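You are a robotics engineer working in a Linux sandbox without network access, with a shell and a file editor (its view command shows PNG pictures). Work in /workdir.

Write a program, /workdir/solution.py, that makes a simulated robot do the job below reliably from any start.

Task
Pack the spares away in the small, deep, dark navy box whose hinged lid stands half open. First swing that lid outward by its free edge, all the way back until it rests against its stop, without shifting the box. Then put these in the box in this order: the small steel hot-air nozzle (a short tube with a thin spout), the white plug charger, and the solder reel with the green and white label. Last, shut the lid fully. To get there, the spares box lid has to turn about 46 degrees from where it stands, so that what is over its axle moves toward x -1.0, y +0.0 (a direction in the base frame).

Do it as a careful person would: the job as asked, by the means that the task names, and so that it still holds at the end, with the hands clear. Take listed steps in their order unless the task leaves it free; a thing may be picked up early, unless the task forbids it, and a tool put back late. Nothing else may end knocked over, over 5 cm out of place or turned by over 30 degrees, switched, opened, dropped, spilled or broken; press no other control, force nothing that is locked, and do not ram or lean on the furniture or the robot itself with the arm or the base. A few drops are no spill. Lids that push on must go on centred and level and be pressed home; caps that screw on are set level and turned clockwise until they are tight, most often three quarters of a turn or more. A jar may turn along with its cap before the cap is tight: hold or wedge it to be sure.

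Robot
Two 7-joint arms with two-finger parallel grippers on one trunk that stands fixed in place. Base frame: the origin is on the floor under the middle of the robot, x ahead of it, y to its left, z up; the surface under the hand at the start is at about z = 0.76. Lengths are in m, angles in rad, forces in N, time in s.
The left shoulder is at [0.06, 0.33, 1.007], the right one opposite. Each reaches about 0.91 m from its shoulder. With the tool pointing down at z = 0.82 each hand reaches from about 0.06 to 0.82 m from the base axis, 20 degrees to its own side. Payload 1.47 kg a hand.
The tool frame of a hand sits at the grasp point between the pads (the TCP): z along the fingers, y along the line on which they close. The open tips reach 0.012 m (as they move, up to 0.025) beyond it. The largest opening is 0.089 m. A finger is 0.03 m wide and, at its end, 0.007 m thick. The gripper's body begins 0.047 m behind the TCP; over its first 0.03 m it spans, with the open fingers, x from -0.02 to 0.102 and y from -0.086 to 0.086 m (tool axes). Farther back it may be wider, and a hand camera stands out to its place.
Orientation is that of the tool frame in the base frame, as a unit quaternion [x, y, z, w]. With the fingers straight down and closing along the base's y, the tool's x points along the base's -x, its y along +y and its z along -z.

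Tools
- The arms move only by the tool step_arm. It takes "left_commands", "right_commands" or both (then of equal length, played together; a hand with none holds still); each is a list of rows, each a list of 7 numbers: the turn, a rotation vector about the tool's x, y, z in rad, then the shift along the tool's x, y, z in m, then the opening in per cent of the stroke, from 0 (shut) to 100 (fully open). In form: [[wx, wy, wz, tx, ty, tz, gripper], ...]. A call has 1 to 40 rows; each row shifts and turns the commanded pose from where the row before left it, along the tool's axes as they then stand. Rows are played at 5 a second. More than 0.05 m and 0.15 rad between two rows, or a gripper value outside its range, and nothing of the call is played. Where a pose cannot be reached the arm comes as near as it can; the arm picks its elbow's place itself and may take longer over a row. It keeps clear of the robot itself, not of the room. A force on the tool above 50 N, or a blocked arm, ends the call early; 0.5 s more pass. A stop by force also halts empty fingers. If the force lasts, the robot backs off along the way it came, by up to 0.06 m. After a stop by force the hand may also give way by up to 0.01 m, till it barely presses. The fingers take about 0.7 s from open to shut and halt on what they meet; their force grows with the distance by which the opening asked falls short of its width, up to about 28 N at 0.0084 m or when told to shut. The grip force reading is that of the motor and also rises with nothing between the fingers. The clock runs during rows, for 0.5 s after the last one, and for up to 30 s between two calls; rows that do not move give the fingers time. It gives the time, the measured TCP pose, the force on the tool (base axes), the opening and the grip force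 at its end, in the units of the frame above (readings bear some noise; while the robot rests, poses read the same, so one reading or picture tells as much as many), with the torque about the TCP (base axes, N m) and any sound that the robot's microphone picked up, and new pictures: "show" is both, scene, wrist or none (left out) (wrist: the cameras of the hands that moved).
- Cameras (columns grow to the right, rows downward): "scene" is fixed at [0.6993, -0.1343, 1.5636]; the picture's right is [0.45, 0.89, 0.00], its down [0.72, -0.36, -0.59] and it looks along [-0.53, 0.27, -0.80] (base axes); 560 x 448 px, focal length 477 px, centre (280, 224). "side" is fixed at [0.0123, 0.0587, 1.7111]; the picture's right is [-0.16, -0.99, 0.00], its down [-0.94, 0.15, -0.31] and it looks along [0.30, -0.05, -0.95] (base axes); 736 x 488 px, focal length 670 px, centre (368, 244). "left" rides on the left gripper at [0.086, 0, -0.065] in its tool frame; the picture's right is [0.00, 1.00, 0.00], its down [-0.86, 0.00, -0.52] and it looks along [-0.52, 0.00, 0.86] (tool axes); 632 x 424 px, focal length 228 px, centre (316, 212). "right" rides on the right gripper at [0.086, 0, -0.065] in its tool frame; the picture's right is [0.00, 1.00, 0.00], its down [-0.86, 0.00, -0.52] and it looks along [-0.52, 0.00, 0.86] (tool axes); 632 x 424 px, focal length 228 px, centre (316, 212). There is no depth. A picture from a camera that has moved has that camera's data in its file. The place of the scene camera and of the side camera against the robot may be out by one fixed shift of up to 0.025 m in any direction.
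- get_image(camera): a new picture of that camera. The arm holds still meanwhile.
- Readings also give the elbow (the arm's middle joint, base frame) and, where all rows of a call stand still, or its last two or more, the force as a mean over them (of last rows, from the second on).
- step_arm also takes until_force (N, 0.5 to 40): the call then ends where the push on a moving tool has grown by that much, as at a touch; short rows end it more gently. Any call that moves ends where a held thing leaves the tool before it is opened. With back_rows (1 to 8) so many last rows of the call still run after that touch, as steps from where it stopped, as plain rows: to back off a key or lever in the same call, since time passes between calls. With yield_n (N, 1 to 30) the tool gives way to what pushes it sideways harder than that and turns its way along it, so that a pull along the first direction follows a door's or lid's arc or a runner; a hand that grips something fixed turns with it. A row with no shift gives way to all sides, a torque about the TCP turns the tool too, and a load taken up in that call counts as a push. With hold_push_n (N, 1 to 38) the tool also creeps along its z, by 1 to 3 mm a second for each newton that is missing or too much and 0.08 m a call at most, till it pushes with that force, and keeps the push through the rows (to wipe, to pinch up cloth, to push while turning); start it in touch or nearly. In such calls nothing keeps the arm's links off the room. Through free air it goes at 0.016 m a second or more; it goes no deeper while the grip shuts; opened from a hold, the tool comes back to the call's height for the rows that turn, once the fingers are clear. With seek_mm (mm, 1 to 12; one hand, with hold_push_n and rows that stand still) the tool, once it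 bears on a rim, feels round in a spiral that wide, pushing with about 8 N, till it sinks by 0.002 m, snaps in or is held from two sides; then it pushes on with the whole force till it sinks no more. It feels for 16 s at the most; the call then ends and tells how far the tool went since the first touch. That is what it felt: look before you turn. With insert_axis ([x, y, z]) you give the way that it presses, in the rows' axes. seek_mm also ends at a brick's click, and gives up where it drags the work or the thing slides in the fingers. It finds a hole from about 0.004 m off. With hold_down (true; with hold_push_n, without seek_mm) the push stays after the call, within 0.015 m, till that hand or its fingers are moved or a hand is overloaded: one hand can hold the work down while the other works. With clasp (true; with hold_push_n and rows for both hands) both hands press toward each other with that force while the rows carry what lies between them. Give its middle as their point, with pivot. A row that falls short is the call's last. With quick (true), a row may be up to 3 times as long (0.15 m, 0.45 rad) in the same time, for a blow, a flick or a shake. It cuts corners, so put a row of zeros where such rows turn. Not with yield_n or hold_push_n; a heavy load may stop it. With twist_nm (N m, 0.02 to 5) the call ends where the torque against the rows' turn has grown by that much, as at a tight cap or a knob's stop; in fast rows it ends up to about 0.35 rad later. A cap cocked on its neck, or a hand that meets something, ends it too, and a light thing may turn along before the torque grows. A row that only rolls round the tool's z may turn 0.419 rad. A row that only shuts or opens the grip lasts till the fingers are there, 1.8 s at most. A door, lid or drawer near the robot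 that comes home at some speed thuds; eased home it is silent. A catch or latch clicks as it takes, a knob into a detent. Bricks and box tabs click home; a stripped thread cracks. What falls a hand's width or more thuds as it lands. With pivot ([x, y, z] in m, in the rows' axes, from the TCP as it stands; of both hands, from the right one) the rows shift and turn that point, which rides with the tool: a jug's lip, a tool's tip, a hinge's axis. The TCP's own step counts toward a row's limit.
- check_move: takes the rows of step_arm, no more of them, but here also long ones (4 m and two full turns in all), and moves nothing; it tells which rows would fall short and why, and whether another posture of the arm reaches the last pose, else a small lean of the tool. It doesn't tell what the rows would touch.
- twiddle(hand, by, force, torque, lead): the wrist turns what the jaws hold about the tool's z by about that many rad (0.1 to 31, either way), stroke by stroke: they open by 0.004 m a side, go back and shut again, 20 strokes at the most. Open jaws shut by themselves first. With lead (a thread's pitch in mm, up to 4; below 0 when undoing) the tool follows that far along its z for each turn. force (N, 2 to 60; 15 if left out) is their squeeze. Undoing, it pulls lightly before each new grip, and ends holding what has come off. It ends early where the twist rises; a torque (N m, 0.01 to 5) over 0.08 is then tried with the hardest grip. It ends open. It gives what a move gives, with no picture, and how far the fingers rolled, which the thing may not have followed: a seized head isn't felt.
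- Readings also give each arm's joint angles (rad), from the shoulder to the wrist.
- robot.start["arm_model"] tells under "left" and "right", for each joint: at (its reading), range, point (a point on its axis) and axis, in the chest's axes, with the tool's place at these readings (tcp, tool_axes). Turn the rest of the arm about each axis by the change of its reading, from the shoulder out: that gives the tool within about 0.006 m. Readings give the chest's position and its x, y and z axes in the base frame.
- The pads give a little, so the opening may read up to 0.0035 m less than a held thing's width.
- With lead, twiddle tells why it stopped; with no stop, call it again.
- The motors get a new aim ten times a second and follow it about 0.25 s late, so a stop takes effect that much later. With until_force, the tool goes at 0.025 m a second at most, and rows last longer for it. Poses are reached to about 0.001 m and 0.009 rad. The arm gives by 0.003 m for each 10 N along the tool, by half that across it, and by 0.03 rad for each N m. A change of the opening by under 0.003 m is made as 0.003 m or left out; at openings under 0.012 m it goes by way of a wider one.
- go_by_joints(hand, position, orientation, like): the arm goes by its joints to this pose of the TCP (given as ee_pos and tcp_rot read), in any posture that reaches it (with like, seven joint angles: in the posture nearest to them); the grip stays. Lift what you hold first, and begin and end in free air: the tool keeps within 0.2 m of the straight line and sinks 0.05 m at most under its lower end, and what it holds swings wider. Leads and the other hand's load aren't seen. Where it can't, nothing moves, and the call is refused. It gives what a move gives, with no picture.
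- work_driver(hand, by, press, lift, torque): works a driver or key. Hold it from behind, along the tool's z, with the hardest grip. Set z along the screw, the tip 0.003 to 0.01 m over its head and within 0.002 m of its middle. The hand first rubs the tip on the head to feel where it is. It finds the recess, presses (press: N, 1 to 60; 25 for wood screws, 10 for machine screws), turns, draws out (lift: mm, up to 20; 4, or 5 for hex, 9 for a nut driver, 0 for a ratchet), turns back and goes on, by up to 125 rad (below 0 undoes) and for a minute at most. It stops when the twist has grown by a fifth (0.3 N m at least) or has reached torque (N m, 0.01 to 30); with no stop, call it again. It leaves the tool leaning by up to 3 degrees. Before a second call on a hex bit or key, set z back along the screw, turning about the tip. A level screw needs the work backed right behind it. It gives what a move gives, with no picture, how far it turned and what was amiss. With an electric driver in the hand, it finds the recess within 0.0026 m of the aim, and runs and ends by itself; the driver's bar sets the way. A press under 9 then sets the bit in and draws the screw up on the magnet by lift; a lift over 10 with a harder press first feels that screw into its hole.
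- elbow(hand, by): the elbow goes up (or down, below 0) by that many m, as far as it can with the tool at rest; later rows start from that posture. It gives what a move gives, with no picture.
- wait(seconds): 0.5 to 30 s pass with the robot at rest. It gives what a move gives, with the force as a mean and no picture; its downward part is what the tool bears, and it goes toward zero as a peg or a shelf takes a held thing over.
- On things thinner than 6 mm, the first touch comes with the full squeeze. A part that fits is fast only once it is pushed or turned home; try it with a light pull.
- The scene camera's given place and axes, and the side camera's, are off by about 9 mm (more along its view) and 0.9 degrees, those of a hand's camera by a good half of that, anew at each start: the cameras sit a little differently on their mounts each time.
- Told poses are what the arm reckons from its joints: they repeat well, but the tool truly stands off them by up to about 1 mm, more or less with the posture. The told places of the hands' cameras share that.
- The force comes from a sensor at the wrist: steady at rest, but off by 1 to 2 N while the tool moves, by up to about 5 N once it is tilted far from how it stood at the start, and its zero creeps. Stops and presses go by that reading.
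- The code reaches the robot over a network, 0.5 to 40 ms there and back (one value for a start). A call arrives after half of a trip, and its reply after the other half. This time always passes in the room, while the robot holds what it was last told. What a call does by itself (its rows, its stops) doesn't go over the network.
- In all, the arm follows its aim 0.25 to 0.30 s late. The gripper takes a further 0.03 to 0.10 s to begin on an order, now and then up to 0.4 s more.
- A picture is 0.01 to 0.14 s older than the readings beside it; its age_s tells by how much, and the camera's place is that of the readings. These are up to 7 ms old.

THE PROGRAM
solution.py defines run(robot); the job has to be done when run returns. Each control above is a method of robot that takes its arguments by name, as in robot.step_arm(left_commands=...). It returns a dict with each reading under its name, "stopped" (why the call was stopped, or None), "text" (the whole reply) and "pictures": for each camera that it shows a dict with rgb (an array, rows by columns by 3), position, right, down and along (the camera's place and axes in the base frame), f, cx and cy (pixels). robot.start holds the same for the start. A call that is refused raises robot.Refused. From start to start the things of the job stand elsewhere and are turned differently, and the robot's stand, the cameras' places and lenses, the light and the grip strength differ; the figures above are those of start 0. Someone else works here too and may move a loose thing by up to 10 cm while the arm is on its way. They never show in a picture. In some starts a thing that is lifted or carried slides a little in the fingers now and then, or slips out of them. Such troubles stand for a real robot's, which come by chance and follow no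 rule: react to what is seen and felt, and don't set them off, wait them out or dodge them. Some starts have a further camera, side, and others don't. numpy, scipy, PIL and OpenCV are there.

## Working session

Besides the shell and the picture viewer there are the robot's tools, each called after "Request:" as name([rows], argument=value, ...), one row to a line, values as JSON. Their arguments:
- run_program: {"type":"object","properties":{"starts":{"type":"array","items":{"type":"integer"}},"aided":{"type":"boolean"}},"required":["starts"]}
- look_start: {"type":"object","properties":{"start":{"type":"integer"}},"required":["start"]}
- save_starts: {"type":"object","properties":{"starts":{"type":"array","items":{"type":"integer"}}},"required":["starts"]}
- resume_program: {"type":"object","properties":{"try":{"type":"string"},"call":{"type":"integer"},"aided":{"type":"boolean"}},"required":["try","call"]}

Start 0 reads:
time_s: 0.0
left_ee_pos: [0.409, 0.2169, 1.0915]
left_tcp_rot: [-0.001, 1.0, 0.0, 0.001]
left_wrist_force: [0.0, 0.0, 0.0]
left_ft_torque: [0.0, 0.0, 0.0]
left_finger_gap: 0.0887
left_gripper_force: 0.1
left_joint angles: [1.372, -0.588, -0.766, 2.035, -0.396, 1.555, -2.436]
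left_elbow: [0.07, 0.4659, 1.2721]
right_ee_pos: [0.3665, -0.1377, 1.1462]
right_tcp_rot: [0.0, 1.0, 0.0, 0.0]
right_wrist_force: [0.0, 0.0, 0.0]
right_ft_torque: [0.0, 0.0, 0.0]
right_finger_gap: 0.0887
right_gripper_force: 0.0
right_joint angles: [1.07, -0.391, -0.38, 1.878, -0.143, 1.63, -2.435]
right_elbow: [0.0451, -0.398, 1.2959]
chest position: [-0.0001, 0.0003, 1.0071]
chest axes: [[1.0, 0.0004, 0.0], [-0.0004, 1.0, 0.0], [0.0, 0.0, 1.0]]
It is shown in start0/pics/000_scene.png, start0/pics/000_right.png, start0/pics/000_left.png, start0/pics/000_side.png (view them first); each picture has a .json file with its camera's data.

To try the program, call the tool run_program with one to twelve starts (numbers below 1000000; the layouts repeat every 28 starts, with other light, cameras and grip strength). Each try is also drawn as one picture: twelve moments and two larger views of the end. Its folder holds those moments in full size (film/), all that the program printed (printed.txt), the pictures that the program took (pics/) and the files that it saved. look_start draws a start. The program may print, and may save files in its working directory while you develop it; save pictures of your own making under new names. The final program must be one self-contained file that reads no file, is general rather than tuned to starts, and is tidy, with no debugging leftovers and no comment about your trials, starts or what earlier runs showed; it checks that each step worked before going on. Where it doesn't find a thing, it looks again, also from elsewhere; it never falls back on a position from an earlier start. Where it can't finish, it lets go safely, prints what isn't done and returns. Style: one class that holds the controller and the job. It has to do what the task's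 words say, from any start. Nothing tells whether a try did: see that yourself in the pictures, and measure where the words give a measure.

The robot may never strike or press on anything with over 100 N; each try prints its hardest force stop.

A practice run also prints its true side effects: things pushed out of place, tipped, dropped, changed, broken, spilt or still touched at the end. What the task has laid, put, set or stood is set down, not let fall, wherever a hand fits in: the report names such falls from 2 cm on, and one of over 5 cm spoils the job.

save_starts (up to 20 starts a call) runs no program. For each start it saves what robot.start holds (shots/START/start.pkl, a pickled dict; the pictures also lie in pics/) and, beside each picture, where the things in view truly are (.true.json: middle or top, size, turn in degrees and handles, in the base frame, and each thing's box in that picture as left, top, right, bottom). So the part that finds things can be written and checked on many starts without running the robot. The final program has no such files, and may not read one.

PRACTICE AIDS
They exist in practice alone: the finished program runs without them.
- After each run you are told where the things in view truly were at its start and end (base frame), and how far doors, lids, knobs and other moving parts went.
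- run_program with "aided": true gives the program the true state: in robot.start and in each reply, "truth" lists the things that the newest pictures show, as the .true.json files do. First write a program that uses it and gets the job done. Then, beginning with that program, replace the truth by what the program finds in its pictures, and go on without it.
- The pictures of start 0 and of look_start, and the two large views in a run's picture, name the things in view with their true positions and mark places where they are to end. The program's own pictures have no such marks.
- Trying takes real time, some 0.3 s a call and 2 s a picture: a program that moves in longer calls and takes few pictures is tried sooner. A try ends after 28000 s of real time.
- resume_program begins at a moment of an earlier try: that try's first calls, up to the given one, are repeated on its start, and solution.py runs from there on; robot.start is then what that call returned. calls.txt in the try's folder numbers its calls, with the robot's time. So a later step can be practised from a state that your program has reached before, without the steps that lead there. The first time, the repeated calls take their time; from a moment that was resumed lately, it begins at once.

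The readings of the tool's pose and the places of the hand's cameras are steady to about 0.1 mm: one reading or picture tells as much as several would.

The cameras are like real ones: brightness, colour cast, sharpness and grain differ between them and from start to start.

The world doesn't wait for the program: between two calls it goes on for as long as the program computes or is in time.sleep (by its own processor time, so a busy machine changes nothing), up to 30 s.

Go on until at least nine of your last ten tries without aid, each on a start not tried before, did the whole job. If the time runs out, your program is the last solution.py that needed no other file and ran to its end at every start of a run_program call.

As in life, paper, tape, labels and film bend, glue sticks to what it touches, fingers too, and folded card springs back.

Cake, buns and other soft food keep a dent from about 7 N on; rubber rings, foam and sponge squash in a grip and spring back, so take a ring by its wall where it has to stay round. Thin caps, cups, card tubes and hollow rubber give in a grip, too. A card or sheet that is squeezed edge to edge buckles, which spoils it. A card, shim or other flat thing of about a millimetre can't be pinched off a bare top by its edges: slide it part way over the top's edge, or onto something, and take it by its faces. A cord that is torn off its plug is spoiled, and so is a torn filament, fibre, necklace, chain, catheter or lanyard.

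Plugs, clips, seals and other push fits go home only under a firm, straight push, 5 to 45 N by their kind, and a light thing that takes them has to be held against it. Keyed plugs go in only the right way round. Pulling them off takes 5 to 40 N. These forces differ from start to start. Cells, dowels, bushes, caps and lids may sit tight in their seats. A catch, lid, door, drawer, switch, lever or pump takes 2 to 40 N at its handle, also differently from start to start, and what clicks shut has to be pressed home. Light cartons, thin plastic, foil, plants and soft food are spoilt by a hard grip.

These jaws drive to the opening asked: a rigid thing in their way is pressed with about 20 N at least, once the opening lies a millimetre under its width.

```bash
cd /workdir; ls -laR . | head -50; cat start0/pics/*.json; nproc; free -g; python3 -c "import cv2, scipy, numpy; print(cv2.__version__, scipy.__version__, numpy.__version__)"
```

```text
.:
total 16
drwxr-xr-x  4 agent agent 4096 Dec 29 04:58 .
drwxr-xr-x 22 root  root  4096 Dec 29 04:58 ..
drwxr-xr-x  2 agent agent 4096 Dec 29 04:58 pics
drwxr-xr-x  3 agent agent 4096 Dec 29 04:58 start0

./pics:
total 8
drwxr-xr-x 2 agent agent 4096 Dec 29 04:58 .
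drwxr-xr-x 4 agent agent 4096 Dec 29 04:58 ..

./start0:
total 12
drwxr-xr-x 3 agent agent 4096 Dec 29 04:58 .
drwxr-xr-x 4 agent agent 4096 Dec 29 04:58 ..
drwxr-xr-x 2 agent agent 4096 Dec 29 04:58 pics

./start0/pics:
total 1564
drwxr-xr-x 2 agent agent   4096 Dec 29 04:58 .
drwxr-xr-x 3 agent agent   4096 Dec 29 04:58 ..
-rw-r--r-- 1 agent agent    192 Jan  1  1970 000_left.json
-rw-r--r-- 1 agent agent 325349 Jan  1  1970 000_left.png
-rw-r--r-- 1 agent agent    195 Jan  1  1970 000_right.json
-rw-r--r-- 1 agent agent 430179 Jan  1  1970 000_right.png
-rw-r--r-- 1 agent agent    196 Jan  1  1970 000_scene.json
-rw-r--r-- 1 agent agent 337053 Jan  1  1970 000_scene.png
-rw-r--r-- 1 agent agent    199 Jan  1  1970 000_side.json
-rw-r--r-- 1 agent agent 471281 Jan  1  1970 000_side.png
{"position": [0.3226, 0.217, 1.1562], "right": [-0.0006, 1.0, 0.0009], "down": [0.8554, 0.0001, 0.518], "along": [0.518, 0.0011, -0.8554], "f": 227.5, "cx": 316.0, "cy": 212.0, "age_s": 0.046}{"position": [0.2801, -0.138, 1.2106], "right": [0.0005, 1.0, 0.0006], "down": [0.8561, -0.0008, 0.5168], "along": [0.5168, 0.0002, -0.8561], "f": 227.5, "cx": 316.0, "cy": 212.0, "age_s": 0.032}{"position": [0.6993, -0.1343, 1.5636], "right": [0.4479, 0.8941, 0.0], "down": [0.7188, -0.36, -0.5948], "along": [-0.5318, 0.2664, -0.8039], "f": 477.4, "cx": 280.0, "cy": 224.0, "age_s": 0.076}{"position": [0.0123, 0.0587, 1.7111], "right": [-0.1623, -0.9867, 0.0], "down": [-0.9395, 0.1545, -0.3058], "along": [0.3017, -0.0496, -0.9521], "f": 670.4, "cx": 368.0, "cy": 244.0, "age_s": 0.093}2
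               total        used        free      shared  buff/cache   available
Mem:               3           0           3           0           0           3
Swap:              0           0           0
4.12.0 1.16.1 2.3.5
```

View /workdir/start0/pics/000_scene.png

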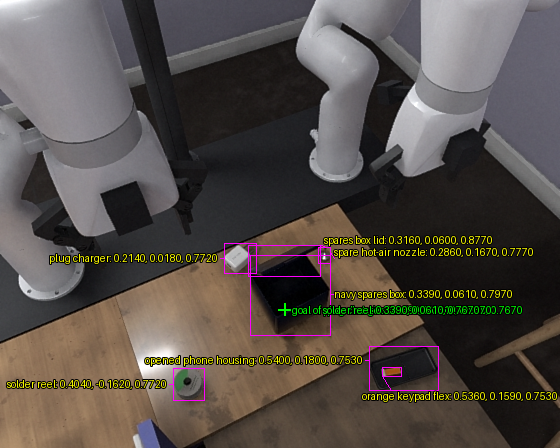

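View /workdir/start0/pics/000_side.png

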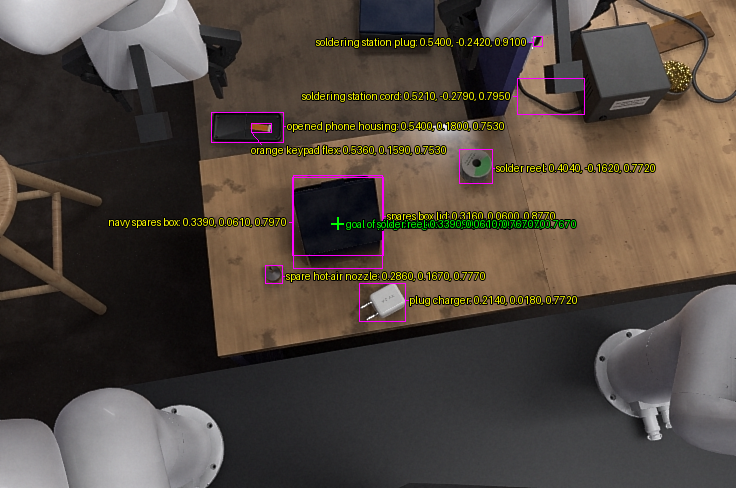

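View /workdir/start0/pics/000_left.png

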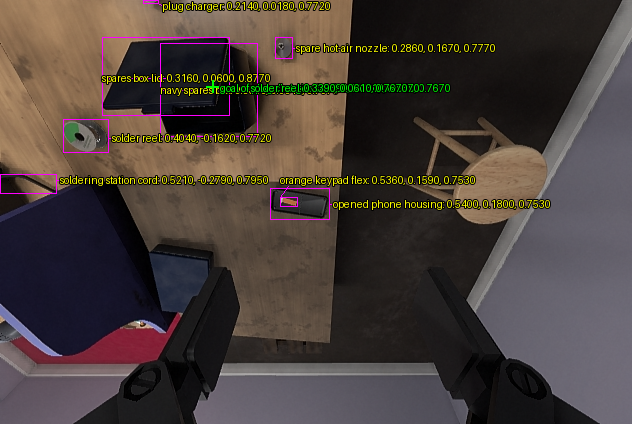

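View /workdir/start0/pics/000_right.png

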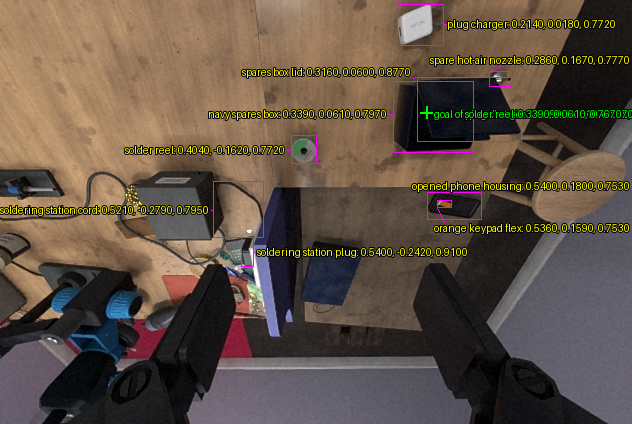

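Request:
save_starts(starts=[0,1,2,3,4,5,6,7,8,9,10,11,12,13,14,15,16,17,18,19])

```text
shots/0: start.pkl, pics/000_scene.true.json, pics/000_right.true.json, pics/000_left.true.json, pics/000_side.true.json
shots/1: start.pkl, pics/000_scene.true.json, pics/000_right.true.json, pics/000_left.true.json, pics/000_side.true.json
shots/2: start.pkl, pics/000_scene.true.json, pics/000_right.true.json, pics/000_left.true.json, pics/000_side.true.json
shots/3: start.pkl, pics/000_scene.true.json, pics/000_right.true.json, pics/000_left.true.json, pics/000_side.true.json
shots/4: start.pkl, pics/000_scene.true.json, pics/000_right.true.json, pics/000_left.true.json, pics/000_side.true.json
shots/5: start.pkl, pics/000_scene.true.json, pics/000_right.true.json, pics/000_left.true.json, pics/000_side.true.json
shots/6: start.pkl, pics/000_scene.true.json, pics/000_right.true.json, pics/000_left.true.json, pics/000_side.true.json
shots/7: start.pkl, pics/000_scene.true.json, pics/000_right.true.json, pics/000_left.true.json, pics/000_side.true.json
shots/8: start.pkl, pics/000_scene.true.json, pics/000_right.true.json, pics/000_left.true.json, pics/000_side.true.json
shots/9: start.pkl, pics/000_scene.true.json, pics/000_right.true.json, pics/000_left.true.json, pics/000_side.true.json
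shots/10: start.pkl, pics/000_scene.true.json, pics/000_right.true.json, pics/000_left.true.json, pics/000_side.true.json
shots/11: start.pkl, pics/000_scene.true.json, pics/000_right.true.json, pics/000_left.true.json, pics/000_side.true.json
shots/12: start.pkl, pics/000_scene.true.json, pics/000_right.true.json, pics/000_left.true.json, pics/000_side.true.json
shots/13: start.pkl, pics/000_scene.true.json, pics/000_right.true.json, pics/000_left.true.json, pics/000_side.true.json
shots/14: start.pkl, pics/000_scene.true.json, pics/000_right.true.json, pics/000_left.true.json, pics/000_side.true.json
shots/15: start.pkl, pics/000_scene.true.json, pics/000_right.true.json, pics/000_left.true.json, pics/000_side.true.json
shots/16: start.pkl, pics/000_scene.true.json, pics/000_right.true.json, pics/000_left.true.json, pics/000_side.true.json
shots/17: start.pkl, pics/000_scene.true.json, pics/000_right.true.json, pics/000_left.true.json, pics/000_side.true.json
shots/18: start.pkl, pics/000_scene.true.json, pics/000_right.true.json, pics/000_left.true.json, pics/000_side.true.json
shots/19: start.pkl, pics/000_scene.true.json, pics/000_right.true.json, pics/000_left.true.json, pics/000_side.true.json
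```

Request:
save_starts(starts=[20,21,22,23,24,25,26,27,28,29,30,31,32,33,34,35,36,37,38,39])

```text
shots/20: start.pkl, pics/000_scene.true.json, pics/000_right.true.json, pics/000_left.true.json, pics/000_side.true.json
shots/21: start.pkl, pics/000_scene.true.json, pics/000_right.true.json, pics/000_left.true.json, pics/000_side.true.json
shots/22: start.pkl, pics/000_scene.true.json, pics/000_right.true.json, pics/000_left.true.json, pics/000_side.true.json
shots/23: start.pkl, pics/000_scene.true.json, pics/000_right.true.json, pics/000_left.true.json, pics/000_side.true.json
shots/24: start.pkl, pics/000_scene.true.json, pics/000_right.true.json, pics/000_left.true.json, pics/000_side.true.json
shots/25: start.pkl, pics/000_scene.true.json, pics/000_right.true.json, pics/000_left.true.json, pics/000_side.true.json
shots/26: start.pkl, pics/000_scene.true.json, pics/000_right.true.json, pics/000_left.true.json, pics/000_side.true.json
shots/27: start.pkl, pics/000_scene.true.json, pics/000_right.true.json, pics/000_left.true.json, pics/000_side.true.json
shots/28: start.pkl, pics/000_scene.true.json, pics/000_right.true.json, pics/000_left.true.json, pics/000_side.true.json
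shots/29: start.pkl, pics/000_scene.true.json, pics/000_right.true.json, pics/000_left.true.json, pics/000_side.true.json
shots/30: start.pkl, pics/000_scene.true.json, pics/000_right.true.json, pics/000_left.true.json, pics/000_side.true.json
shots/31: start.pkl, pics/000_scene.true.json, pics/000_right.true.json, pics/000_left.true.json, pics/000_side.true.json
shots/32: start.pkl, pics/000_scene.true.json, pics/000_right.true.json, pics/000_left.true.json, pics/000_side.true.json
shots/33: start.pkl, pics/000_scene.true.json, pics/000_right.true.json, pics/000_left.true.json, pics/000_side.true.json
shots/34: start.pkl, pics/000_scene.true.json, pics/000_right.true.json, pics/000_left.true.json, pics/000_side.true.json
shots/35: start.pkl, pics/000_scene.true.json, pics/000_right.true.json, pics/000_left.true.json, pics/000_side.true.json
shots/36: start.pkl, pics/000_scene.true.json, pics/000_right.true.json, pics/000_left.true.json, pics/000_side.true.json
shots/37: start.pkl, pics/000_scene.true.json, pics/000_right.true.json, pics/000_left.true.json, pics/000_side.true.json
shots/38: start.pkl, pics/000_scene.true.json, pics/000_right.true.json, pics/000_left.true.json, pics/000_side.true.json
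shots/39: start.pkl, pics/000_scene.true.json, pics/000_right.true.json, pics/000_left.true.json, pics/000_side.true.json
```

```bash
cd /workdir; cat shots/0/pics/000_right.true.json; echo; cat shots/0/pics/000_side.true.json; echo; python3 -c "
import pickle
d=pickle.load(open('shots/0/start.pkl','rb'))
for k,v in d.items():
    if k=='pictures':
        for c,p in v.items(): print(c,{a:(b if a!='rgb' else b.shape) for a,b in p.items()})
    else: print(k,repr(v))
"
```

```text
{"time_s": 0.0, "things": [{"name": "spares box lid", "centre": [0.316, 0.06, 0.877], "handles": [[0.348, 0.062, 0.92]], "moves": "turns", "axis": [0.04, -1.0, 0.0], "pivot": [0.289, 0.059, 0.834], "now": 53.8, "shut_open": [0.0, 100.0], "box": [417, 77, 521, 141]}, {"name": "spare hot-air nozzle", "centre": [0.286, 0.167, 0.777], "size": [0.022, 0.022, 0.034], "yaw": -42.0, "tilt": 0, "foot_top_z": [0.76, 0.794], "box": [489, 71, 511, 86]}, {"name": "navy spares box", "centre": [0.339, 0.061, 0.797], "size": [0.11, 0.1, 0.074], "yaw": 93.0, "tilt": 0, "foot_top_z": [0.76, 0.834], "box": [393, 81, 473, 152]}, {"name": "plug charger", "centre": [0.214, 0.018, 0.772], "size": [0.062, 0.036, 0.024], "yaw": 109.0, "tilt": 0, "foot_top_z": [0.76, 0.784], "box": [397, 4, 443, 45]}, {"name": "solder reel", "centre": [0.404, -0.162, 0.772], "size": [0.045, 0.045, 0.024], "yaw": 137.0, "tilt": 0, "foot_top_z": [0.76, 0.784], "box": [291, 135, 316, 163]}, {"name": "soldering station plug", "centre": [0.54, -0.242, 0.91], "size": [0.036, 0.04, 0.043], "yaw": 0.0, "tilt": 90, "foot_top_z": [0.89, 0.93], "box": [241, 237, 253, 266]}, {"name": "opened phone housing", "centre": [0.54, 0.18, 0.753], "size": [0.05, 0.112, 0.011], "yaw": 170.0, "tilt": 0, "foot_top_z": [0.748, 0.759], "box": [427, 192, 481, 219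]}, {"name": "orange keypad flex", "centre": [0.536, 0.159, 0.753], "size": [0.012, 0.032, 0.002], "yaw": 162.0, "tilt": 0, "foot_top_z": [0.752, 0.754], "box": [437, 200, 451, 207]}, {"name": "soldering station cord", "centre": [0.521, -0.279, 0.795], "corners": [[0.474, -0.344, 0.775], [0.475, -0.35, 0.78], [0.551, -0.256, 0.795], [0.539, -0.253, 0.866]], "top_z": 0.88, "box": [213, 181, 263, 237]}]}
{"time_s": 0.0, "things": [{"name": "spares box lid", "centre": [0.316, 0.06, 0.877], "handles": [[0.348, 0.062, 0.92]], "moves": "turns", "axis": [0.04, -1.0, 0.0], "pivot": [0.289, 0.059, 0.834], "now": 53.8, "shut_open": [0.0, 100.0], "box": [292, 177, 383, 255]}, {"name": "spare hot-air nozzle", "centre": [0.286, 0.167, 0.777], "size": [0.022, 0.022, 0.034], "yaw": -42.0, "tilt": 0, "foot_top_z": [0.76, 0.794], "box": [265, 265, 282, 283]}, {"name": "navy spares box", "centre": [0.339, 0.061, 0.797], "size": [0.11, 0.1, 0.074], "yaw": 93.0, "tilt": 0, "foot_top_z": [0.76, 0.834], "box": [293, 175, 382, 268]}, {"name": "plug charger", "centre": [0.214, 0.018, 0.772], "size": [0.062, 0.036, 0.024], "yaw": 109.0, "tilt": 0, "foot_top_z": [0.76, 0.784], "box": [359, 283, 405, 321]}, {"name": "solder reel", "centre": [0.404, -0.162, 0.772], "size": [0.045, 0.045, 0.024], "yaw": 137.0, "tilt": 0, "foot_top_z": [0.76, 0.784], "box": [459, 149, 492, 183]}, {"name": "soldering station plug", "centre": [0.54, -0.242, 0.91], "size": [0.036, 0.04, 0.043], "yaw": 0.0, "tilt": 90, "foot_top_z": [0.89, 0.93], "box": [533, 36, 542, 46]}, {"name": "opened phone housing", "centre": [0.54, 0.18, 0.753], "size": [0.05, 0.112, 0.011], "yaw": 170.0, "tilt": 0, "foot_top_z": [0.748, 0.759], "box": [211, 112, 283, 142]}, {"name": "orange keypad flex", "centre": [0.536, 0.159, 0.753], "size":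 [0.012, 0.032, 0.002], "yaw": 162.0, "tilt": 0, "foot_top_z": [0.752, 0.754], "box": [251, 123, 271, 132]}, {"name": "soldering station cord", "centre": [0.521, -0.279, 0.795], "corners": [[0.474, -0.344, 0.775], [0.475, -0.35, 0.78], [0.551, -0.256, 0.795], [0.539, -0.253, 0.866]], "top_z": 0.88, "box": [517, 78, 584, 114]}]}
stopped None
text 'time_s: 0.0\nleft_ee_pos: [0.409, 0.2169, 1.0915]\nleft_tcp_rot: [-0.001, 1.0, 0.0, 0.001]\nleft_wrist_force: [0.0, 0.0, 0.0]\nleft_ft_torque: [0.0, 0.0, 0.0]\nleft_finger_gap: 0.0887\nleft_gripper_force: 0.1\nleft_joint angles: [1.372, -0.588, -0.766, 2.035, -0.396, 1.555, -2.436]\nleft_elbow: [0.07, 0.4659, 1.2721]\nright_ee_pos: [0.3665, -0.1377, 1.1462]\nright_tcp_rot: [0.0, 1.0, 0.0, 0.0]\nright_wrist_force: [0.0, 0.0, 0.0]\nright_ft_torque: [0.0, 0.0, 0.0]\nright_finger_gap: 0.0887\nright_gripper_force: 0.0\nright_joint angles: [1.07, -0.391, -0.38, 1.878, -0.143, 1.63, -2.435]\nright_elbow: [0.0451, -0.398, 1.2959]\nchest position: [-0.0001, 0.0003, 1.0071]\nchest axes: [[1.0, 0.0004, 0.0], [-0.0004, 1.0, 0.0], [0.0, 0.0, 1.0]]'
time_s 0.0
left_ee_pos [0.409, 0.2169, 1.0915]
left_tcp_rot [-0.001, 1.0, 0.0, 0.001]
left_wrist_force [0.0, 0.0, 0.0]
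left_ft_torque [0.0, 0.0, 0.0]
left_finger_gap 0.0887
left_gripper_force 0.1
left_joint angles [1.372, -0.588, -0.766, 2.035, -0.396, 1.555, -2.436]
left_elbow [0.07, 0.4659, 1.2721]
right_ee_pos [0.3665, -0.1377, 1.1462]
right_tcp_rot [0.0, 1.0, 0.0, 0.0]
right_wrist_force [0.0, 0.0, 0.0]
right_ft_torque [0.0, 0.0, 0.0]
right_finger_gap 0.0887
right_gripper_force 0.0
right_joint angles [1.07, -0.391, -0.38, 1.878, -0.143, 1.63, -2.435]
right_elbow [0.0451, -0.398, 1.2959]
chest position [-0.0001, 0.0003, 1.0071]
chest axes [[1.0, 0.0004, 0.0], [-0.0004, 1.0, 0.0], [0.0, 0.0, 1.0]]
scene {'position': array([ 0.6993, -0.1343,  1.5636]), 'right': array([0.4479, 0.8941, 0.    ]), 'down': array([ 0.7188, -0.36  , -0.5948]), 'along': array([-0.5318,  0.2664, -0.8039]), 'f': 477.4, 'cx': 280.0, 'cy': 224.0, 'age_s': 0.076, 'rgb': (448, 560, 3)}
right {'position': array([ 0.2801, -0.138 ,  1.2106]), 'right': array([5.e-04, 1.e+00, 6.e-04]), 'down': array([ 8.561e-01, -8.000e-04,  5.168e-01]), 'along': array([ 5.168e-01,  2.000e-04, -8.561e-01]), 'f': 227.5, 'cx': 316.0, 'cy': 212.0, 'age_s': 0.032, 'rgb': (424, 632, 3)}
left {'position': array([0.3226, 0.217 , 1.1562]), 'right': array([-6.e-04,  1.e+00,  9.e-04]), 'down': array([8.554e-01, 1.000e-04, 5.180e-01]), 'along': array([ 0.518 ,  0.0011, -0.8554]), 'f': 227.5, 'cx': 316.0, 'cy': 212.0, 'age_s': 0.046, 'rgb': (424, 632, 3)}
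side {'position': array([0.0123, 0.0587, 1.7111]), 'right': array([-0.1623, -0.9867,  0.    ]), 'down': array([-0.9395,  0.1545, -0.3058]), 'along': array([ 0.3017, -0.0496, -0.9521]), 'f': 670.4, 'cx': 368.0, 'cy': 244.0, 'age_s': 0.093, 'rgb': (488, 736, 3)}
arm_model {'left': {'at': [1.37253, -0.58835, -0.76568, 2.0354, -0.39549, 1.55509, -2.43613], 'range': [[-3.05433, 3.05433], [-2.02458, 2.05949], [-3.05433, 3.05433], [-0.05236, 3.15905], [-3.05433, 3.05433], [-1.65806, 3.10669], [-3.05433, 3.05433]], 'point': [[0.06, 0.33, 0.0], [0.06, 0.33, 0.0], [0.028, 0.4894, 0.2437], [0.0698, 0.4657, 0.2647], [0.3509, 0.2661, 0.3311], [0.3509, 0.2661, 0.3311], [0.409, 0.2168, 0.2342]], 'axis': [[0.0, 0.0, -1.0], [0.9804, 0.197, 0.0], [0.1094, -0.5442, -0.8318], [0.5932, 0.7072, -0.3847], [-0.762, 0.6474, 0.015], [0.6474, 0.7621, 0.0006], [-0.001, 0.0, 1.0]], 'slides': [False, False, False, False, False, False, False], 'tcp': [0.4091, 0.2168, 0.0844], 'tool_axes': [[-1.0, -0.0013, -0.001], [-0.0013, 1.0, 0.0], [0.001, 0.0, -1.0]]}, 'right': {'at': [1.06901, -0.3913, -0.38066, 1.87745, -0.14224, 1.63014, -2.43543], 'range': [[-3.05433, 3.05433], [-2.02458, 2.05949], [-3.05433, 3.05433], [-0.05236, 3.15905], [-3.05433, 3.05433], [-1.65806, 3.10669], [-3.05433, 3.05433]], 'point': [[0.06, -0.33, 0.0], [0.06, -0.33, 0.0], [0.0063, -0.428, 0.2709], [0.045, -0.3978, 0.2894], [0.3089, -0.1872, 0.3861], [0.3089, -0.1872, 0.3861], [0.3666, -0.1379, 0.289]], 'axis': [[0.0, 0.0, 1.0], [-0.8768, 0.4809, 0.0], [-0.1834, -0.3343, 0.9244], [-0.6488, 0.7477, 0.1417], [0.7595, 0.6479, 0.0585], [-0.649, 0.7608, 0.0001], [-0.0006, -0.0004, -1.0]], 'slides': [False, False, False, False, False, False, False], 'tcp': [0.3666, -0.138, 0.1392], 'tool_axes': [[-1.0, -0.0001, 0.0006], [-0.0001, 1.0, -0.0004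], [-0.0006, -0.0004, -1.0]]}}
```

```bash
cd /workdir; mkdir -p dev; cat > dev/summ.py <<'E'
import pickle,json,glob,sys,numpy as np
def truth(s):
    T={}
    for f in glob.glob(f'/workdir/shots/{s}/pics/*.true.json'):
        for t in json.load(open(f))['things']: T[t['name']]=t
    return T
if __name__=='__main__':
  for s in range(40):
    d=pickle.load(open(f'/workdir/shots/{s}/start.pkl','rb'))
    T=truth(s)
    print(s,list(d['pictures']),d['left_ee_pos'],d['right_ee_pos'],d['chest position'],d['chest axes'][0])
    for n in ['spares box lid','navy spares box','spare hot-air nozzle','plug charger','solder reel','opened phone housing','soldering station plug']:
        if n in T:
            t=dict(T[n]); t.pop('box'); t.pop('name'); print('   ',n[:14],*[f'{v}' for k,v in t.items()])
        else: print('   ',n,'MISSING')
    print('    other',[n for n in T if n not in ['spares box lid','navy spares box','spare hot-air nozzle','plug charger','solder reel','opened phone housing','soldering station plug','orange keypad flex','soldering station cord']])
E
python3 dev/summ.py | head -270
```

```text
0 ['scene', 'right', 'left', 'side'] [0.409, 0.2169, 1.0915] [0.3665, -0.1377, 1.1462] [-0.0001, 0.0003, 1.0071] [1.0, 0.0004, 0.0]
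    spares box lid [0.316, 0.06, 0.877] [[0.348, 0.062, 0.92]] turns [0.04, -1.0, 0.0] [0.289, 0.059, 0.834] 53.8 [0.0, 100.0]
    navy spares bo [0.339, 0.061, 0.797] [0.11, 0.1, 0.074] 93.0 0 [0.76, 0.834]
    spare hot-air  [0.286, 0.167, 0.777] [0.022, 0.022, 0.034] -42.0 0 [0.76, 0.794]
    plug charger [0.214, 0.018, 0.772] [0.062, 0.036, 0.024] 109.0 0 [0.76, 0.784]
    solder reel [0.404, -0.162, 0.772] [0.045, 0.045, 0.024] 137.0 0 [0.76, 0.784]
    opened phone h [0.54, 0.18, 0.753] [0.05, 0.112, 0.011] 170.0 0 [0.748, 0.759]Traceback (most recent call last):
  File "/workdir/dev/summ.py", line 14, in <module>
    t=dict(T[n]); t.pop('box'); t.pop('name'); print('   ',n[:14],*[f'{v}' for k,v in t.items()])
                  ~~~~~^^^^^^^
KeyError: 'box'
```

```bash
cd /workdir; sed -i "s/t.pop('box')/t.pop('box',0)/" dev/summ.py; python3 dev/summ.py | grep -v "soldering stat" | head -200 | cut -c1-220
```

```text
0 ['scene', 'right', 'left', 'side'] [0.409, 0.2169, 1.0915] [0.3665, -0.1377, 1.1462] [-0.0001, 0.0003, 1.0071] [1.0, 0.0004, 0.0]
    spares box lid [0.316, 0.06, 0.877] [[0.348, 0.062, 0.92]] turns [0.04, -1.0, 0.0] [0.289, 0.059, 0.834] 53.8 [0.0, 100.0]
    navy spares bo [0.339, 0.061, 0.797] [0.11, 0.1, 0.074] 93.0 0 [0.76, 0.834]
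    spare hot-air  [0.286, 0.167, 0.777] [0.022, 0.022, 0.034] -42.0 0 [0.76, 0.794]
    plug charger [0.214, 0.018, 0.772] [0.062, 0.036, 0.024] 109.0 0 [0.76, 0.784]
    solder reel [0.404, -0.162, 0.772] [0.045, 0.045, 0.024] 137.0 0 [0.76, 0.784]
    opened phone h [0.54, 0.18, 0.753] [0.05, 0.112, 0.011] 170.0 0 [0.748, 0.759]
    other []
1 ['scene', 'right', 'left', 'side'] [0.4285, 0.1758, 1.0748] [0.3715, -0.1226, 1.1202] [0.0001, -0.0001, 1.0069] [1.0, 0.0, 0.0]
    spares box lid [0.371, 0.04, 0.877] [[0.378, 0.009, 0.92]] turns [-0.98, -0.2, 0.0] [0.366, 0.067, 0.834] 53.8 [0.0, 100.0]
    navy spares bo [0.376, 0.018, 0.797] [0.11, 0.1, 0.074] 12.0 0 [0.76, 0.834]
    spare hot-air  [0.431, 0.119, 0.777] [0.022, 0.022, 0.034] 12.0 0 [0.76, 0.794]
    plug charger [0.358, 0.126, 0.772] [0.062, 0.036, 0.024] -141.0 0 [0.76, 0.784]
    solder reel [0.342, -0.085, 0.772] [0.045, 0.045, 0.024] -112.0 0 [0.76, 0.784]
    opened phone h [0.64, 0.18, 0.753] [0.05, 0.112, 0.011] 170.0 0 [0.748, 0.759]
    other []
2 ['scene', 'right', 'left', 'side'] [0.4074, 0.2209, 1.0887] [0.3571, -0.1613, 1.1651] [-0.0001, -0.0001, 1.0069] [1.0, 0.0004, 0.0]
    spares box lid [0.437, -0.004, 0.877] [[0.42, -0.031, 0.92]] turns [-0.85, 0.53, 0.0] [0.451, 0.02, 0.834] 53.8 [0.0, 100.0]
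    navy spares bo [0.425, -0.023, 0.797] [0.11, 0.1, 0.074] -32.0 0 [0.76, 0.834]
    spare hot-air  [0.423, 0.221, 0.777] [0.022, 0.022, 0.034] 100.0 0 [0.76, 0.794]
    plug charger [0.419, 0.132, 0.772] [0.062, 0.036, 0.024] 116.0 0 [0.76, 0.784]
    solder reel [0.253, -0.06, 0.772] [0.045, 0.045, 0.024] 41.0 0 [0.76, 0.784]
    opened phone h [0.59, 0.18, 0.753] [0.05, 0.112, 0.011] 170.0 0 [0.748, 0.759]
    other []
3 ['scene', 'right', 'left', 'side'] [0.3804, 0.0938, 1.1566] [0.3548, -0.1644, 1.096] [-0.0, -0.0002, 1.0068] [1.0, 0.0004, 0.0]
    spares box lid [0.481, -0.033, 0.877] [[0.45, -0.041, 0.92]] turns [-0.27, 0.96, 0.0] [0.507, -0.025, 0.834] 53.8 [0.0, 100.0]
    navy spares bo [0.459, -0.039, 0.797] [0.11, 0.1, 0.074] -74.0 0 [0.76, 0.834]
    spare hot-air  [0.58, -0.002, 0.777] [0.022, 0.022, 0.034] -79.0 0 [0.76, 0.794]
    plug charger [0.42, 0.067, 0.772] [0.062, 0.036, 0.024] -180.0 0 [0.76, 0.784]
    solder reel [0.348, -0.168, 0.772] [0.045, 0.045, 0.024] -166.0 0 [0.76, 0.784]
    opened phone housing MISSING
    other []
4 ['scene', 'right', 'left', 'side'] [0.375, 0.2715, 1.1233] [0.4619, -0.028, 1.1141] [-0.0001, 0.0001, 1.0072] [1.0, 0.0, 0.0]
    spares box lid [0.503, 0.142, 0.877] [[0.534, 0.132, 0.92]] turns [-0.31, -0.95, 0.0] [0.477, 0.15, 0.834] 53.8 [0.0, 100.0]
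    navy spares bo [0.525, 0.135, 0.797] [0.11, 0.1, 0.074] 72.0 0 [0.76, 0.834]
    spare hot-air  [0.351, 0.245, 0.777] [0.022, 0.022, 0.034] 138.0 0 [0.76, 0.794]
    plug charger [0.424, 0.192, 0.772] [0.062, 0.036, 0.024] 80.0 0 [0.76, 0.784]
    solder reel [0.384, -0.08, 0.772] [0.045, 0.045, 0.024] 92.0 0 [0.76, 0.784]
    opened phone housing MISSING
    other []
5 ['scene', 'right', 'left', 'side'] [0.3436, 0.1877, 1.1568] [0.3747, -0.1139, 1.0709] [-0.0, 0.0001, 1.007] [1.0, 0.0, 0.0]
    spares box lid [0.347, -0.02, 0.877] [[0.336, 0.01, 0.92]] turns [0.94, 0.34, 0.0] [0.356, -0.046, 0.834] 53.8 [0.0, 100.0]
    navy spares bo [0.339, 0.001, 0.797] [0.11, 0.1, 0.074] -160.0 0 [0.76, 0.834]
    spare hot-air  [0.447, 0.081, 0.777] [0.022, 0.022, 0.034] -115.0 0 [0.76, 0.794]
    plug charger [0.328, 0.217, 0.772] [0.062, 0.036, 0.024] 134.0 0 [0.76, 0.784]
    solder reel [0.501, -0.104, 0.772] [0.045, 0.045, 0.024] 76.0 0 [0.76, 0.784]
    opened phone housing MISSING
6 ['scene', 'right', 'left', 'side'] [0.3758, 0.109, 1.1289] [0.3391, -0.1955, 1.1294] [-0.0, 0.0002, 1.007] [1.0, 0.0004, 0.0]
    spares box lid [0.384, -0.086, 0.877] [[0.415, -0.082, 0.92]] turns [0.14, -0.99, 0.0] [0.357, -0.09, 0.834] 53.8 [0.0, 100.0]
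    navy spares bo [0.406, -0.083, 0.797] [0.11, 0.1, 0.074] 98.0 0 [0.76, 0.834]
    spare hot-air  [0.28, 0.175, 0.777] [0.022, 0.022, 0.034] 45.0 0 [0.76, 0.794]
    plug charger [0.502, 0.167, 0.772] [0.062, 0.036, 0.024] 157.0 0 [0.76, 0.784]
    solder reel [0.293, -0.015, 0.772] [0.045, 0.045, 0.024] 142.0 0 [0.76, 0.784]
    opened phone h [0.59, 0.18, 0.753] [0.05, 0.112, 0.011] 170.0 0 [0.748, 0.759]
7 ['scene', 'right', 'left', 'side'] [0.4263, 0.2463, 1.0924] [0.3671, -0.1367, 1.1381] [-0.0001, 0.0, 1.0071] [1.0, 0.0, 0.0]
    spares box lid [0.387, 0.048, 0.877] [[0.363, 0.027, 0.92]] turns [-0.67, 0.74, 0.0] [0.407, 0.067, 0.834] 53.8 [0.0, 100.0]
    navy spares bo [0.37, 0.033, 0.797] [0.11, 0.1, 0.074] -48.0 0 [0.76, 0.834]
    spare hot-air  [0.402, 0.222, 0.777] [0.022, 0.022, 0.034] 21.0 0 [0.76, 0.794]
    plug charger [0.501, -0.049, 0.772] [0.062, 0.036, 0.024] 69.0 0 [0.76, 0.784]
    solder reel [0.263, -0.121, 0.772] [0.045, 0.045, 0.024] -60.0 0 [0.76, 0.784]
    opened phone h [0.59, 0.18, 0.753] [0.05, 0.112, 0.011] 170.0 0 [0.748, 0.759]
    other []
8 ['scene', 'right', 'left', 'side'] [0.3575, 0.16, 1.1132] [0.3722, -0.1227, 1.0869] [-0.0001, 0.0, 1.007] [1.0, 0.0, 0.0]
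    spares box lid [0.372, 0.015, 0.877] [[0.349, -0.008, 0.92]] turns [-0.72, 0.7, 0.0] [0.391, 0.035, 0.834] 53.8 [0.0, 100.0]
    navy spares bo [0.356, -0.001, 0.797] [0.11, 0.1, 0.074] -44.0 0 [0.76, 0.834]
    spare hot-air  [0.393, 0.134, 0.777] [0.022, 0.022, 0.034] 32.0 0 [0.76, 0.794]
    plug charger [0.496, 0.125, 0.772] [0.062, 0.036, 0.024] -156.0 0 [0.76, 0.784]
    solder reel [0.433, -0.213, 0.772] [0.045, 0.045, 0.024] -101.0 0 [0.76, 0.784]
    opened phone h [0.59, 0.13, 0.753] [0.05, 0.112, 0.011] 170.0 0 [0.748, 0.759]
    other []
9 ['scene', 'right', 'left', 'side'] [0.3508, 0.1741, 1.1562] [0.3658, -0.1404, 1.0781] [0.0001, 0.0, 1.007] [1.0, 0.0004, 0.0]
    spares box lid [0.4, -0.04, 0.877] [[0.397, -0.009, 0.92]] turns [0.99, 0.11, 0.0] [0.403, -0.068, 0.834] 53.8 [0.0, 100.0]
    navy spares bo [0.398, -0.018, 0.797] [0.11, 0.1, 0.074] -174.0 0 [0.76, 0.834]
    spare hot-air  [0.251, -0.073, 0.777] [0.022, 0.022, 0.034] -165.0 0 [0.76, 0.794]
    plug charger [0.287, 0.208, 0.772] [0.062, 0.036, 0.024] 140.0 0 [0.76, 0.784]
    solder reel [0.459, -0.115, 0.772] [0.045, 0.045, 0.024] 9.0 0 [0.76, 0.784]
    opened phone h [0.54, 0.18, 0.753] [0.05, 0.112, 0.011] 170.0 0 [0.748, 0.759]
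10 ['scene', 'right', 'left', 'side'] [0.3461, 0.1832, 1.1188] [0.3682, -0.1327, 1.079] [0.0002, 0.0001, 1.007] [1.0, 0.0004, 0.0]
    spares box lid [0.376, -0.051, 0.877] [[0.383, -0.02, 0.92]] turns [0.97, -0.23, 0.0] [0.37, -0.078, 0.834] 53.8 [0.0, 100.0]
    navy spares bo [0.381, -0.029, 0.797] [0.11, 0.1, 0.074] 167.0 0 [0.76, 0.834]
    spare hot-air  [0.242, 0.233, 0.777] [0.022, 0.022, 0.034] 8.0 0 [0.76, 0.794]
    plug charger [0.508, 0.211, 0.772] [0.062, 0.036, 0.024] -48.0 0 [0.76, 0.784]
    solder reel [0.373, -0.181, 0.772] [0.045, 0.045, 0.024] 170.0 0 [0.76, 0.784]
    opened phone h [0.59, 0.18, 0.753] [0.05, 0.112, 0.011] 170.0 0 [0.748, 0.759]
11 ['scene', 'right', 'left', 'side'] [0.3678, 0.1347, 1.1487] [0.4206, -0.1931, 1.0719] [-0.0, -0.0001, 1.0069] [1.0, 0.0, 0.0]
    spares box lid [0.275, -0.083, 0.877] [[0.305, -0.07, 0.92]] turns [0.39, -0.92, 0.0] [0.25, -0.093, 0.834] 53.8 [0.0, 100.0]
    navy spares bo [0.296, -0.074, 0.797] [0.11, 0.1, 0.074] 113.0 0 [0.76, 0.834]
    spare hot-air  [0.472, 0.158, 0.777] [0.022, 0.022, 0.034] 28.0 0 [0.76, 0.794]
    plug charger [0.316, 0.06, 0.772] [0.062, 0.036, 0.024] 172.0 0 [0.76, 0.784]
    solder reel [0.414, -0.157, 0.772] [0.045, 0.045, 0.024] 104.0 0 [0.76, 0.784]
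    opened phone housing MISSING
12 ['scene', 'right', 'left', 'side'] [0.3828, 0.2598, 1.0679] [0.3758, -0.1118, 1.1043] [0.0002, -0.0, 1.0073] [1.0, 0.0, 0.0]
    spares box lid [0.499, 0.07, 0.877] [[0.468, 0.063, 0.92]] turns [-0.22, 0.98, 0.0] [0.526, 0.076, 0.834] 53.8 [0.0, 100.0]
    navy spares bo [0.477, 0.065, 0.797] [0.11, 0.1, 0.074] -77.0 0 [0.76, 0.834]
    spare hot-air  [0.293, 0.044, 0.777] [0.022, 0.022, 0.034] 140.0 0 [0.76, 0.794]
    plug charger [0.31, 0.162, 0.772] [0.062, 0.036, 0.024] 125.0 0 [0.76, 0.784]
    solder reel [0.258, -0.083, 0.772] [0.045, 0.045, 0.024] -79.0 0 [0.76, 0.784]
    opened phone h [0.59, 0.18, 0.753] [0.05, 0.112, 0.011] 170.0 0 [0.748, 0.759]
    other []
13 ['scene', 'right', 'left', 'side'] [0.3388, 0.1959, 1.1345] [0.3613, -0.1503, 1.0864] [0.0, -0.0, 1.0069] [1.0, 0.0004, 0.0]
    spares box lid [0.617, 0.042, 0.877] [[0.641, 0.021, 0.92]] turns [-0.66, -0.75, 0.0] [0.596, 0.06, 0.834] 53.8 [0.0, 100.0]
    navy spares bo [0.634, 0.027, 0.797] [0.11, 0.1, 0.074] 49.0 0 [0.76, 0.834]
    spare hot-air  [0.494, 0.21, 0.777] [0.022, 0.022, 0.034] -105.0 0 [0.76, 0.794]
    plug charger [0.701, 0.228, 0.772] [0.062, 0.036, 0.024] 39.0 0 [0.76, 0.784]
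    solder reel [0.701, -0.204, 0.772] [0.045, 0.045, 0.024] 103.0 0 [0.76, 0.784]
    opened phone housing MISSING
    other []
14 ['scene', 'right', 'left', 'side'] [0.3629, 0.147, 1.1173] [0.3506, -0.1734, 1.1371] [-0.0, 0.0, 1.007] [1.0, 0.0, 0.0]
    spares box lid [0.466, -0.089, 0.877] [[0.46, -0.058, 0.92]] turns [0.99, 0.17, 0.0] [0.471, -0.116, 0.834] 53.8 [0.0, 100.0]
    navy spares bo [0.462, -0.067, 0.797] [0.11, 0.1, 0.074] -170.0 0 [0.76, 0.834]
    spare hot-air  [0.383, 0.148, 0.777] [0.022, 0.022, 0.034] -113.0 0 [0.76, 0.794]
    plug charger [0.558, 0.083, 0.772] [0.062, 0.036, 0.024] -81.0 0 [0.76, 0.784]
    solder reel [0.402, -0.172, 0.772] [0.045, 0.045, 0.024] -120.0 0 [0.76, 0.784]
    opened phone housing MISSING
    other []
15 ['scene', 'right', 'left', 'side'] [0.4174, 0.2009, 1.1421] [0.3622, -0.1493, 1.123] [0.0002, -0.0001, 1.007] [1.0, 0.0004, 0.0]
    spares box lid [0.384, -0.024, 0.877] [[0.412, -0.039, 0.92]] turns [-0.49, -0.87, 0.0] [0.36, -0.01, 0.834] 53.8 [0.0, 100.0]
    navy spares bo [0.404, -0.035, 0.797] [0.11, 0.1, 0.074] 61.0 0 [0.76, 0.834]
    spare hot-air  [0.328, 0.075, 0.777] [0.022, 0.022, 0.034] 109.0 0 [0.76, 0.794]
    plug charger [0.305, 0.148, 0.772] [0.062, 0.036, 0.024] -103.0 0 [0.76, 0.784]
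    solder reel [0.294, -0.011, 0.772] [0.045, 0.045, 0.024] 93.0 0 [0.76, 0.784]
    opened phone h [0.54, 0.13, 0.753] [0.05, 0.112, 0.011] 170.0 0 [0.748, 0.759]
    other []
16 ['scene', 'right', 'left', 'side'] [0.3944, 0.3537, 1.0761] [0.3875, -0.0564, 1.0743] [-0.0001, 0.0001, 1.0068] [1.0, 0.0004, 0.0]
    spares box lid [0.424, 0.14, 0.877] [[0.433, 0.171, 0.92]] turns [0.96, -0.28, 0.0] [0.416, 0.114, 0.834] 53.8 [0.0, 100.0]
    navy spares bo [0.43, 0.162, 0.797] [0.11, 0.1, 0.074] 164.0 0 [0.76, 0.834]
    spare hot-air  [0.297, -0.076, 0.777] [0.022, 0.022, 0.034] 155.0 0 [0.76, 0.794]
    plug charger [0.271, 0.188, 0.772] [0.062, 0.036, 0.024] 163.0 0 [0.76, 0.784]
    solder reel [0.402, -0.131, 0.772] [0.045, 0.045, 0.024] 56.0 0 [0.76, 0.784]
    opened phone h [0.59, 0.18, 0.753] [0.05, 0.112, 0.011] 170.0 0 [0.748, 0.759]
    other []
17 ['scene', 'right', 'left', 'side'] [0.3592, 0.1573, 1.1608] [0.352, -0.1704, 1.1457] [0.0, 0.0001, 1.007] [1.0, 0.0, 0.0]
    spares box lid [0.384, -0.048, 0.877] [[0.368, -0.02, 0.92]] turns [0.86, 0.5, 0.0] [0.398, -0.071, 0.834] 53.8 [0.0, 100.0]
    navy spares bo [0.373, -0.028, 0.797] [0.11, 0.1, 0.074] -150.0 0 [0.76, 0.834]
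    spare hot-air  [0.29, 0.12, 0.777] [0.022, 0.022, 0.034] -126.0 0 [0.76, 0.794]
    plug charger [0.457, 0.167, 0.772] [0.062, 0.036, 0.024] 101.0 0 [0.76, 0.784]
    solder reel [0.382, -0.169, 0.772] [0.045, 0.045, 0.024] -96.0 0 [0.76, 0.784]
    opened phone housing MISSING
    other []
18 ['scene', 'right', 'left', 'side'] [0.355, 0.1637, 1.0948] [0.3696, -0.1289, 1.1561] [-0.0001, -0.0001, 1.0069] [1.0, 0.0004, 0.0]
    spares box lid [0.395, -0.015, 0.877] [[0.374, 0.009, 0.92]] turns [0.74, 0.68, 0.0] [0.414, -0.035, 0.834] 53.8 [0.0, 100.0]
    navy spares bo [0.38, 0.002, 0.797] [0.11, 0.1, 0.074] -137.0 0 [0.76, 0.834]
    spare hot-air  [0.498, 0.006, 0.777] [0.022, 0.022, 0.034] -155.0 0 [0.76, 0.794]
    plug charger [0.268, 0.214, 0.772] [0.062, 0.036, 0.024] -167.0 0 [0.76, 0.784]
    solder reel [0.484, -0.197, 0.772] [0.045, 0.045, 0.024] -62.0 0 [0.76, 0.784]
    opened phone h [0.59, 0.18, 0.753] [0.05, 0.112, 0.011] 170.0 0 [0.748, 0.759]
    other []
19 ['scene', 'right', 'left', 'side'] [0.3705, 0.1257, 1.0928] [0.3561, -0.1632, 1.1554] [-0.0001, 0.0, 1.0069] [1.0, 0.0004, 0.0]
    spares box lid [0.368, 0.016, 0.877] [[0.357, -0.014, 0.92]] turns [-0.93, 0.36, 0.0] [0.378, 0.042, 0.834] 53.8 [0.0, 100.0]
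    navy spares bo [0.36, -0.005, 0.797] [0.11, 0.1, 0.074] -21.0 0 [0.76, 0.834]
    spare hot-air  [0.459, 0.01, 0.777] [0.022, 0.022, 0.034] -30.0 0 [0.76, 0.794]
    plug charger [0.211, 0.115, 0.772] [0.062, 0.036, 0.024] 174.0 0 [0.76, 0.784]
    solder reel [0.386, -0.163, 0.772] [0.045, 0.045, 0.024] -124.0 0 [0.76, 0.784]
    opened phone h [0.54, 0.18, 0.753] [0.05, 0.112, 0.011] 170.0 0 [0.748, 0.759]
    other []
20 ['scene', 'right', 'left', 'side'] [0.3612, 0.1509, 1.1536] [0.3642, -0.1447, 1.0915] [-0.0001, -0.0, 1.0069] [1.0, 0.0004, 0.0]
    spares box lid [0.443, -0.086, 0.877] [[0.446, -0.054, 0.92]] turns [1.0, -0.08, 0.0] [0.441, -0.114, 0.834] 53.8 [0.0, 100.0]
    navy spares bo [0.445, -0.064, 0.797] [0.11, 0.1, 0.074] 176.0 0 [0.76, 0.834]
    spare hot-air  [0.464, 0.129, 0.777] [0.022, 0.022, 0.034] -24.0 0 [0.76, 0.794]
    plug charger [0.265, 0.109, 0.772] [0.062, 0.036, 0.024] -142.0 0 [0.76, 0.784]
    solder reel [0.275, -0.141, 0.772] [0.045, 0.045, 0.024] -172.0 0 [0.76, 0.784]
    opened phone housing MISSING
    other []
21 ['scene', 'right', 'left', 'side'] [0.3574, 0.1593, 1.1171] [0.369, -0.1295, 1.0941] [0.0001, 0.0001, 1.007] [1.0, 0.0, 0.0]
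    spares box lid [0.428, 0.042, 0.877] [[0.456, 0.058, 0.92]] turns [0.5, -0.87, 0.0] [0.405, 0.028, 0.834] 53.8 [0.0, 100.0]
    navy spares bo [0.448, 0.053, 0.797] [0.11, 0.1, 0.074] 120.0 0 [0.76, 0.834]
    spare hot-air  [0.47, 0.154, 0.777] [0.022, 0.022, 0.034] -50.0 0 [0.76, 0.794]
    plug charger [0.29, -0.12, 0.772] [0.062, 0.036, 0.024] 68.0 0 [0.76, 0.784]
    solder reel [0.453, -0.195, 0.772] [0.045, 0.045, 0.024] 94.0 0 [0.76, 0.784]
    opened phone h [0.59, 0.13, 0.753] [0.05, 0.112, 0.011] 170.0 0 [0.748, 0.759]
    other []
22 ['scene', 'right', 'left', 'side'] [0.3631, 0.1467, 1.1458] [0.3742, -0.1158, 1.1737] [-0.0, -0.0002, 1.007] [1.0, 0.0004, 0.0]
    spares box lid [0.518, 0.018, 0.877] [[0.501, -0.009, 0.92]] turns [-0.85, 0.53, 0.0] [0.533, 0.042, 0.834] 53.8 [0.0, 100.0]
    navy spares bo [0.506, -0.001, 0.797] [0.11, 0.1, 0.074] -32.0 0 [0.76, 0.834]
    spare hot-air  [0.436, 0.103, 0.777] [0.022, 0.022, 0.034] -112.0 0 [0.76, 0.794]
    plug charger [0.438, 0.158, 0.772] [0.062, 0.036, 0.024] -164.0 0 [0.76, 0.784]
    solder reel [0.306, 0.08, 0.772] [0.045, 0.045, 0.024] -34.0 0 [0.76, 0.784]
    opened phone housing MISSING
    other []
23 ['scene', 'right', 'left', 'side'] [0.3388, 0.197, 1.1615] [0.3831, -0.0802, 1.1325] [-0.0, -0.0001, 1.0071] [1.0, 0.0, 0.0]
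    spares box lid [0.234, 0.031, 0.877] [[0.234, -0.001, 0.92]] turns [-1.0, -0.01, 0.0] [0.233, 0.058, 0.834] 53.8 [0.0, 100.0]
    navy spares bo [0.234, 0.008, 0.797] [0.11, 0.1, 0.074] 1.0 0 [0.76, 0.834]
    spare hot-air  [0.441, 0.145, 0.777] [0.022, 0.022, 0.034] 53.0 0 [0.76, 0.794]
    plug charger [0.388, 0.201, 0.772] [0.062, 0.036, 0.024] -17.0 0 [0.76, 0.784]
    solder reel [0.44, -0.04, 0.772] [0.045, 0.045, 0.024] 161.0 0 [0.76, 0.784]
    opened phone housing MISSING
24 ['scene', 'right', 'left', 'side'] [0.3375, 0.198, 1.1747] [0.3679, -0.135, 1.1053] [-0.0001, 0.0001, 1.0069] [1.0, 0.0, 0.0]
    spares box lid [0.45, 0.051, 0.877] [[0.482, 0.048, 0.92]] turns [-0.07, -1.0, 0.0] [0.423, 0.052, 0.834] 53.8 [0.0, 100.0]
    navy spares bo [0.473, 0.049, 0.797] [0.11, 0.1, 0.074] 86.0 0 [0.76, 0.834]
    spare hot-air  [0.542, 0.164, 0.777] [0.022, 0.022, 0.034] -137.0 0 [0.76, 0.794]
    plug charger [0.326, 0.14, 0.772] [0.062, 0.036, 0.024] 95.0 0 [0.76, 0.784]
    solder reel [0.369, -0.2, 0.772] [0.045, 0.045, 0.024] 6.0 0 [0.76, 0.784]
    opened phone housing MISSING
    other []
25 ['scene', 'right', 'left', 'side'] [0.3702, 0.1275, 1.1471] [0.4175, -0.199, 1.0756] [0.0001, 0.0, 1.007] [1.0, 0.0004, 0.0]
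    spares box lid [0.406, -0.02, 0.877] [[0.422, -0.048, 0.92]] turns [-0.88, -0.48, 0.0] [0.393, 0.004, 0.834] 53.8 [0.0, 100.0]
    navy spares bo [0.417, -0.04, 0.797] [0.11, 0.1, 0.074] 29.0 0 [0.76, 0.834]
    spare hot-air  [0.436, 0.195, 0.777] [0.022, 0.022, 0.034] -6.0 0 [0.76, 0.794]
    plug charger [0.501, 0.146, 0.772] [0.062, 0.036, 0.024] -96.0 0 [0.76, 0.784]
    solder reel [0.496, -0.15, 0.772] [0.045, 0.045, 0.024] -168.0 0 [0.76, 0.784]
```

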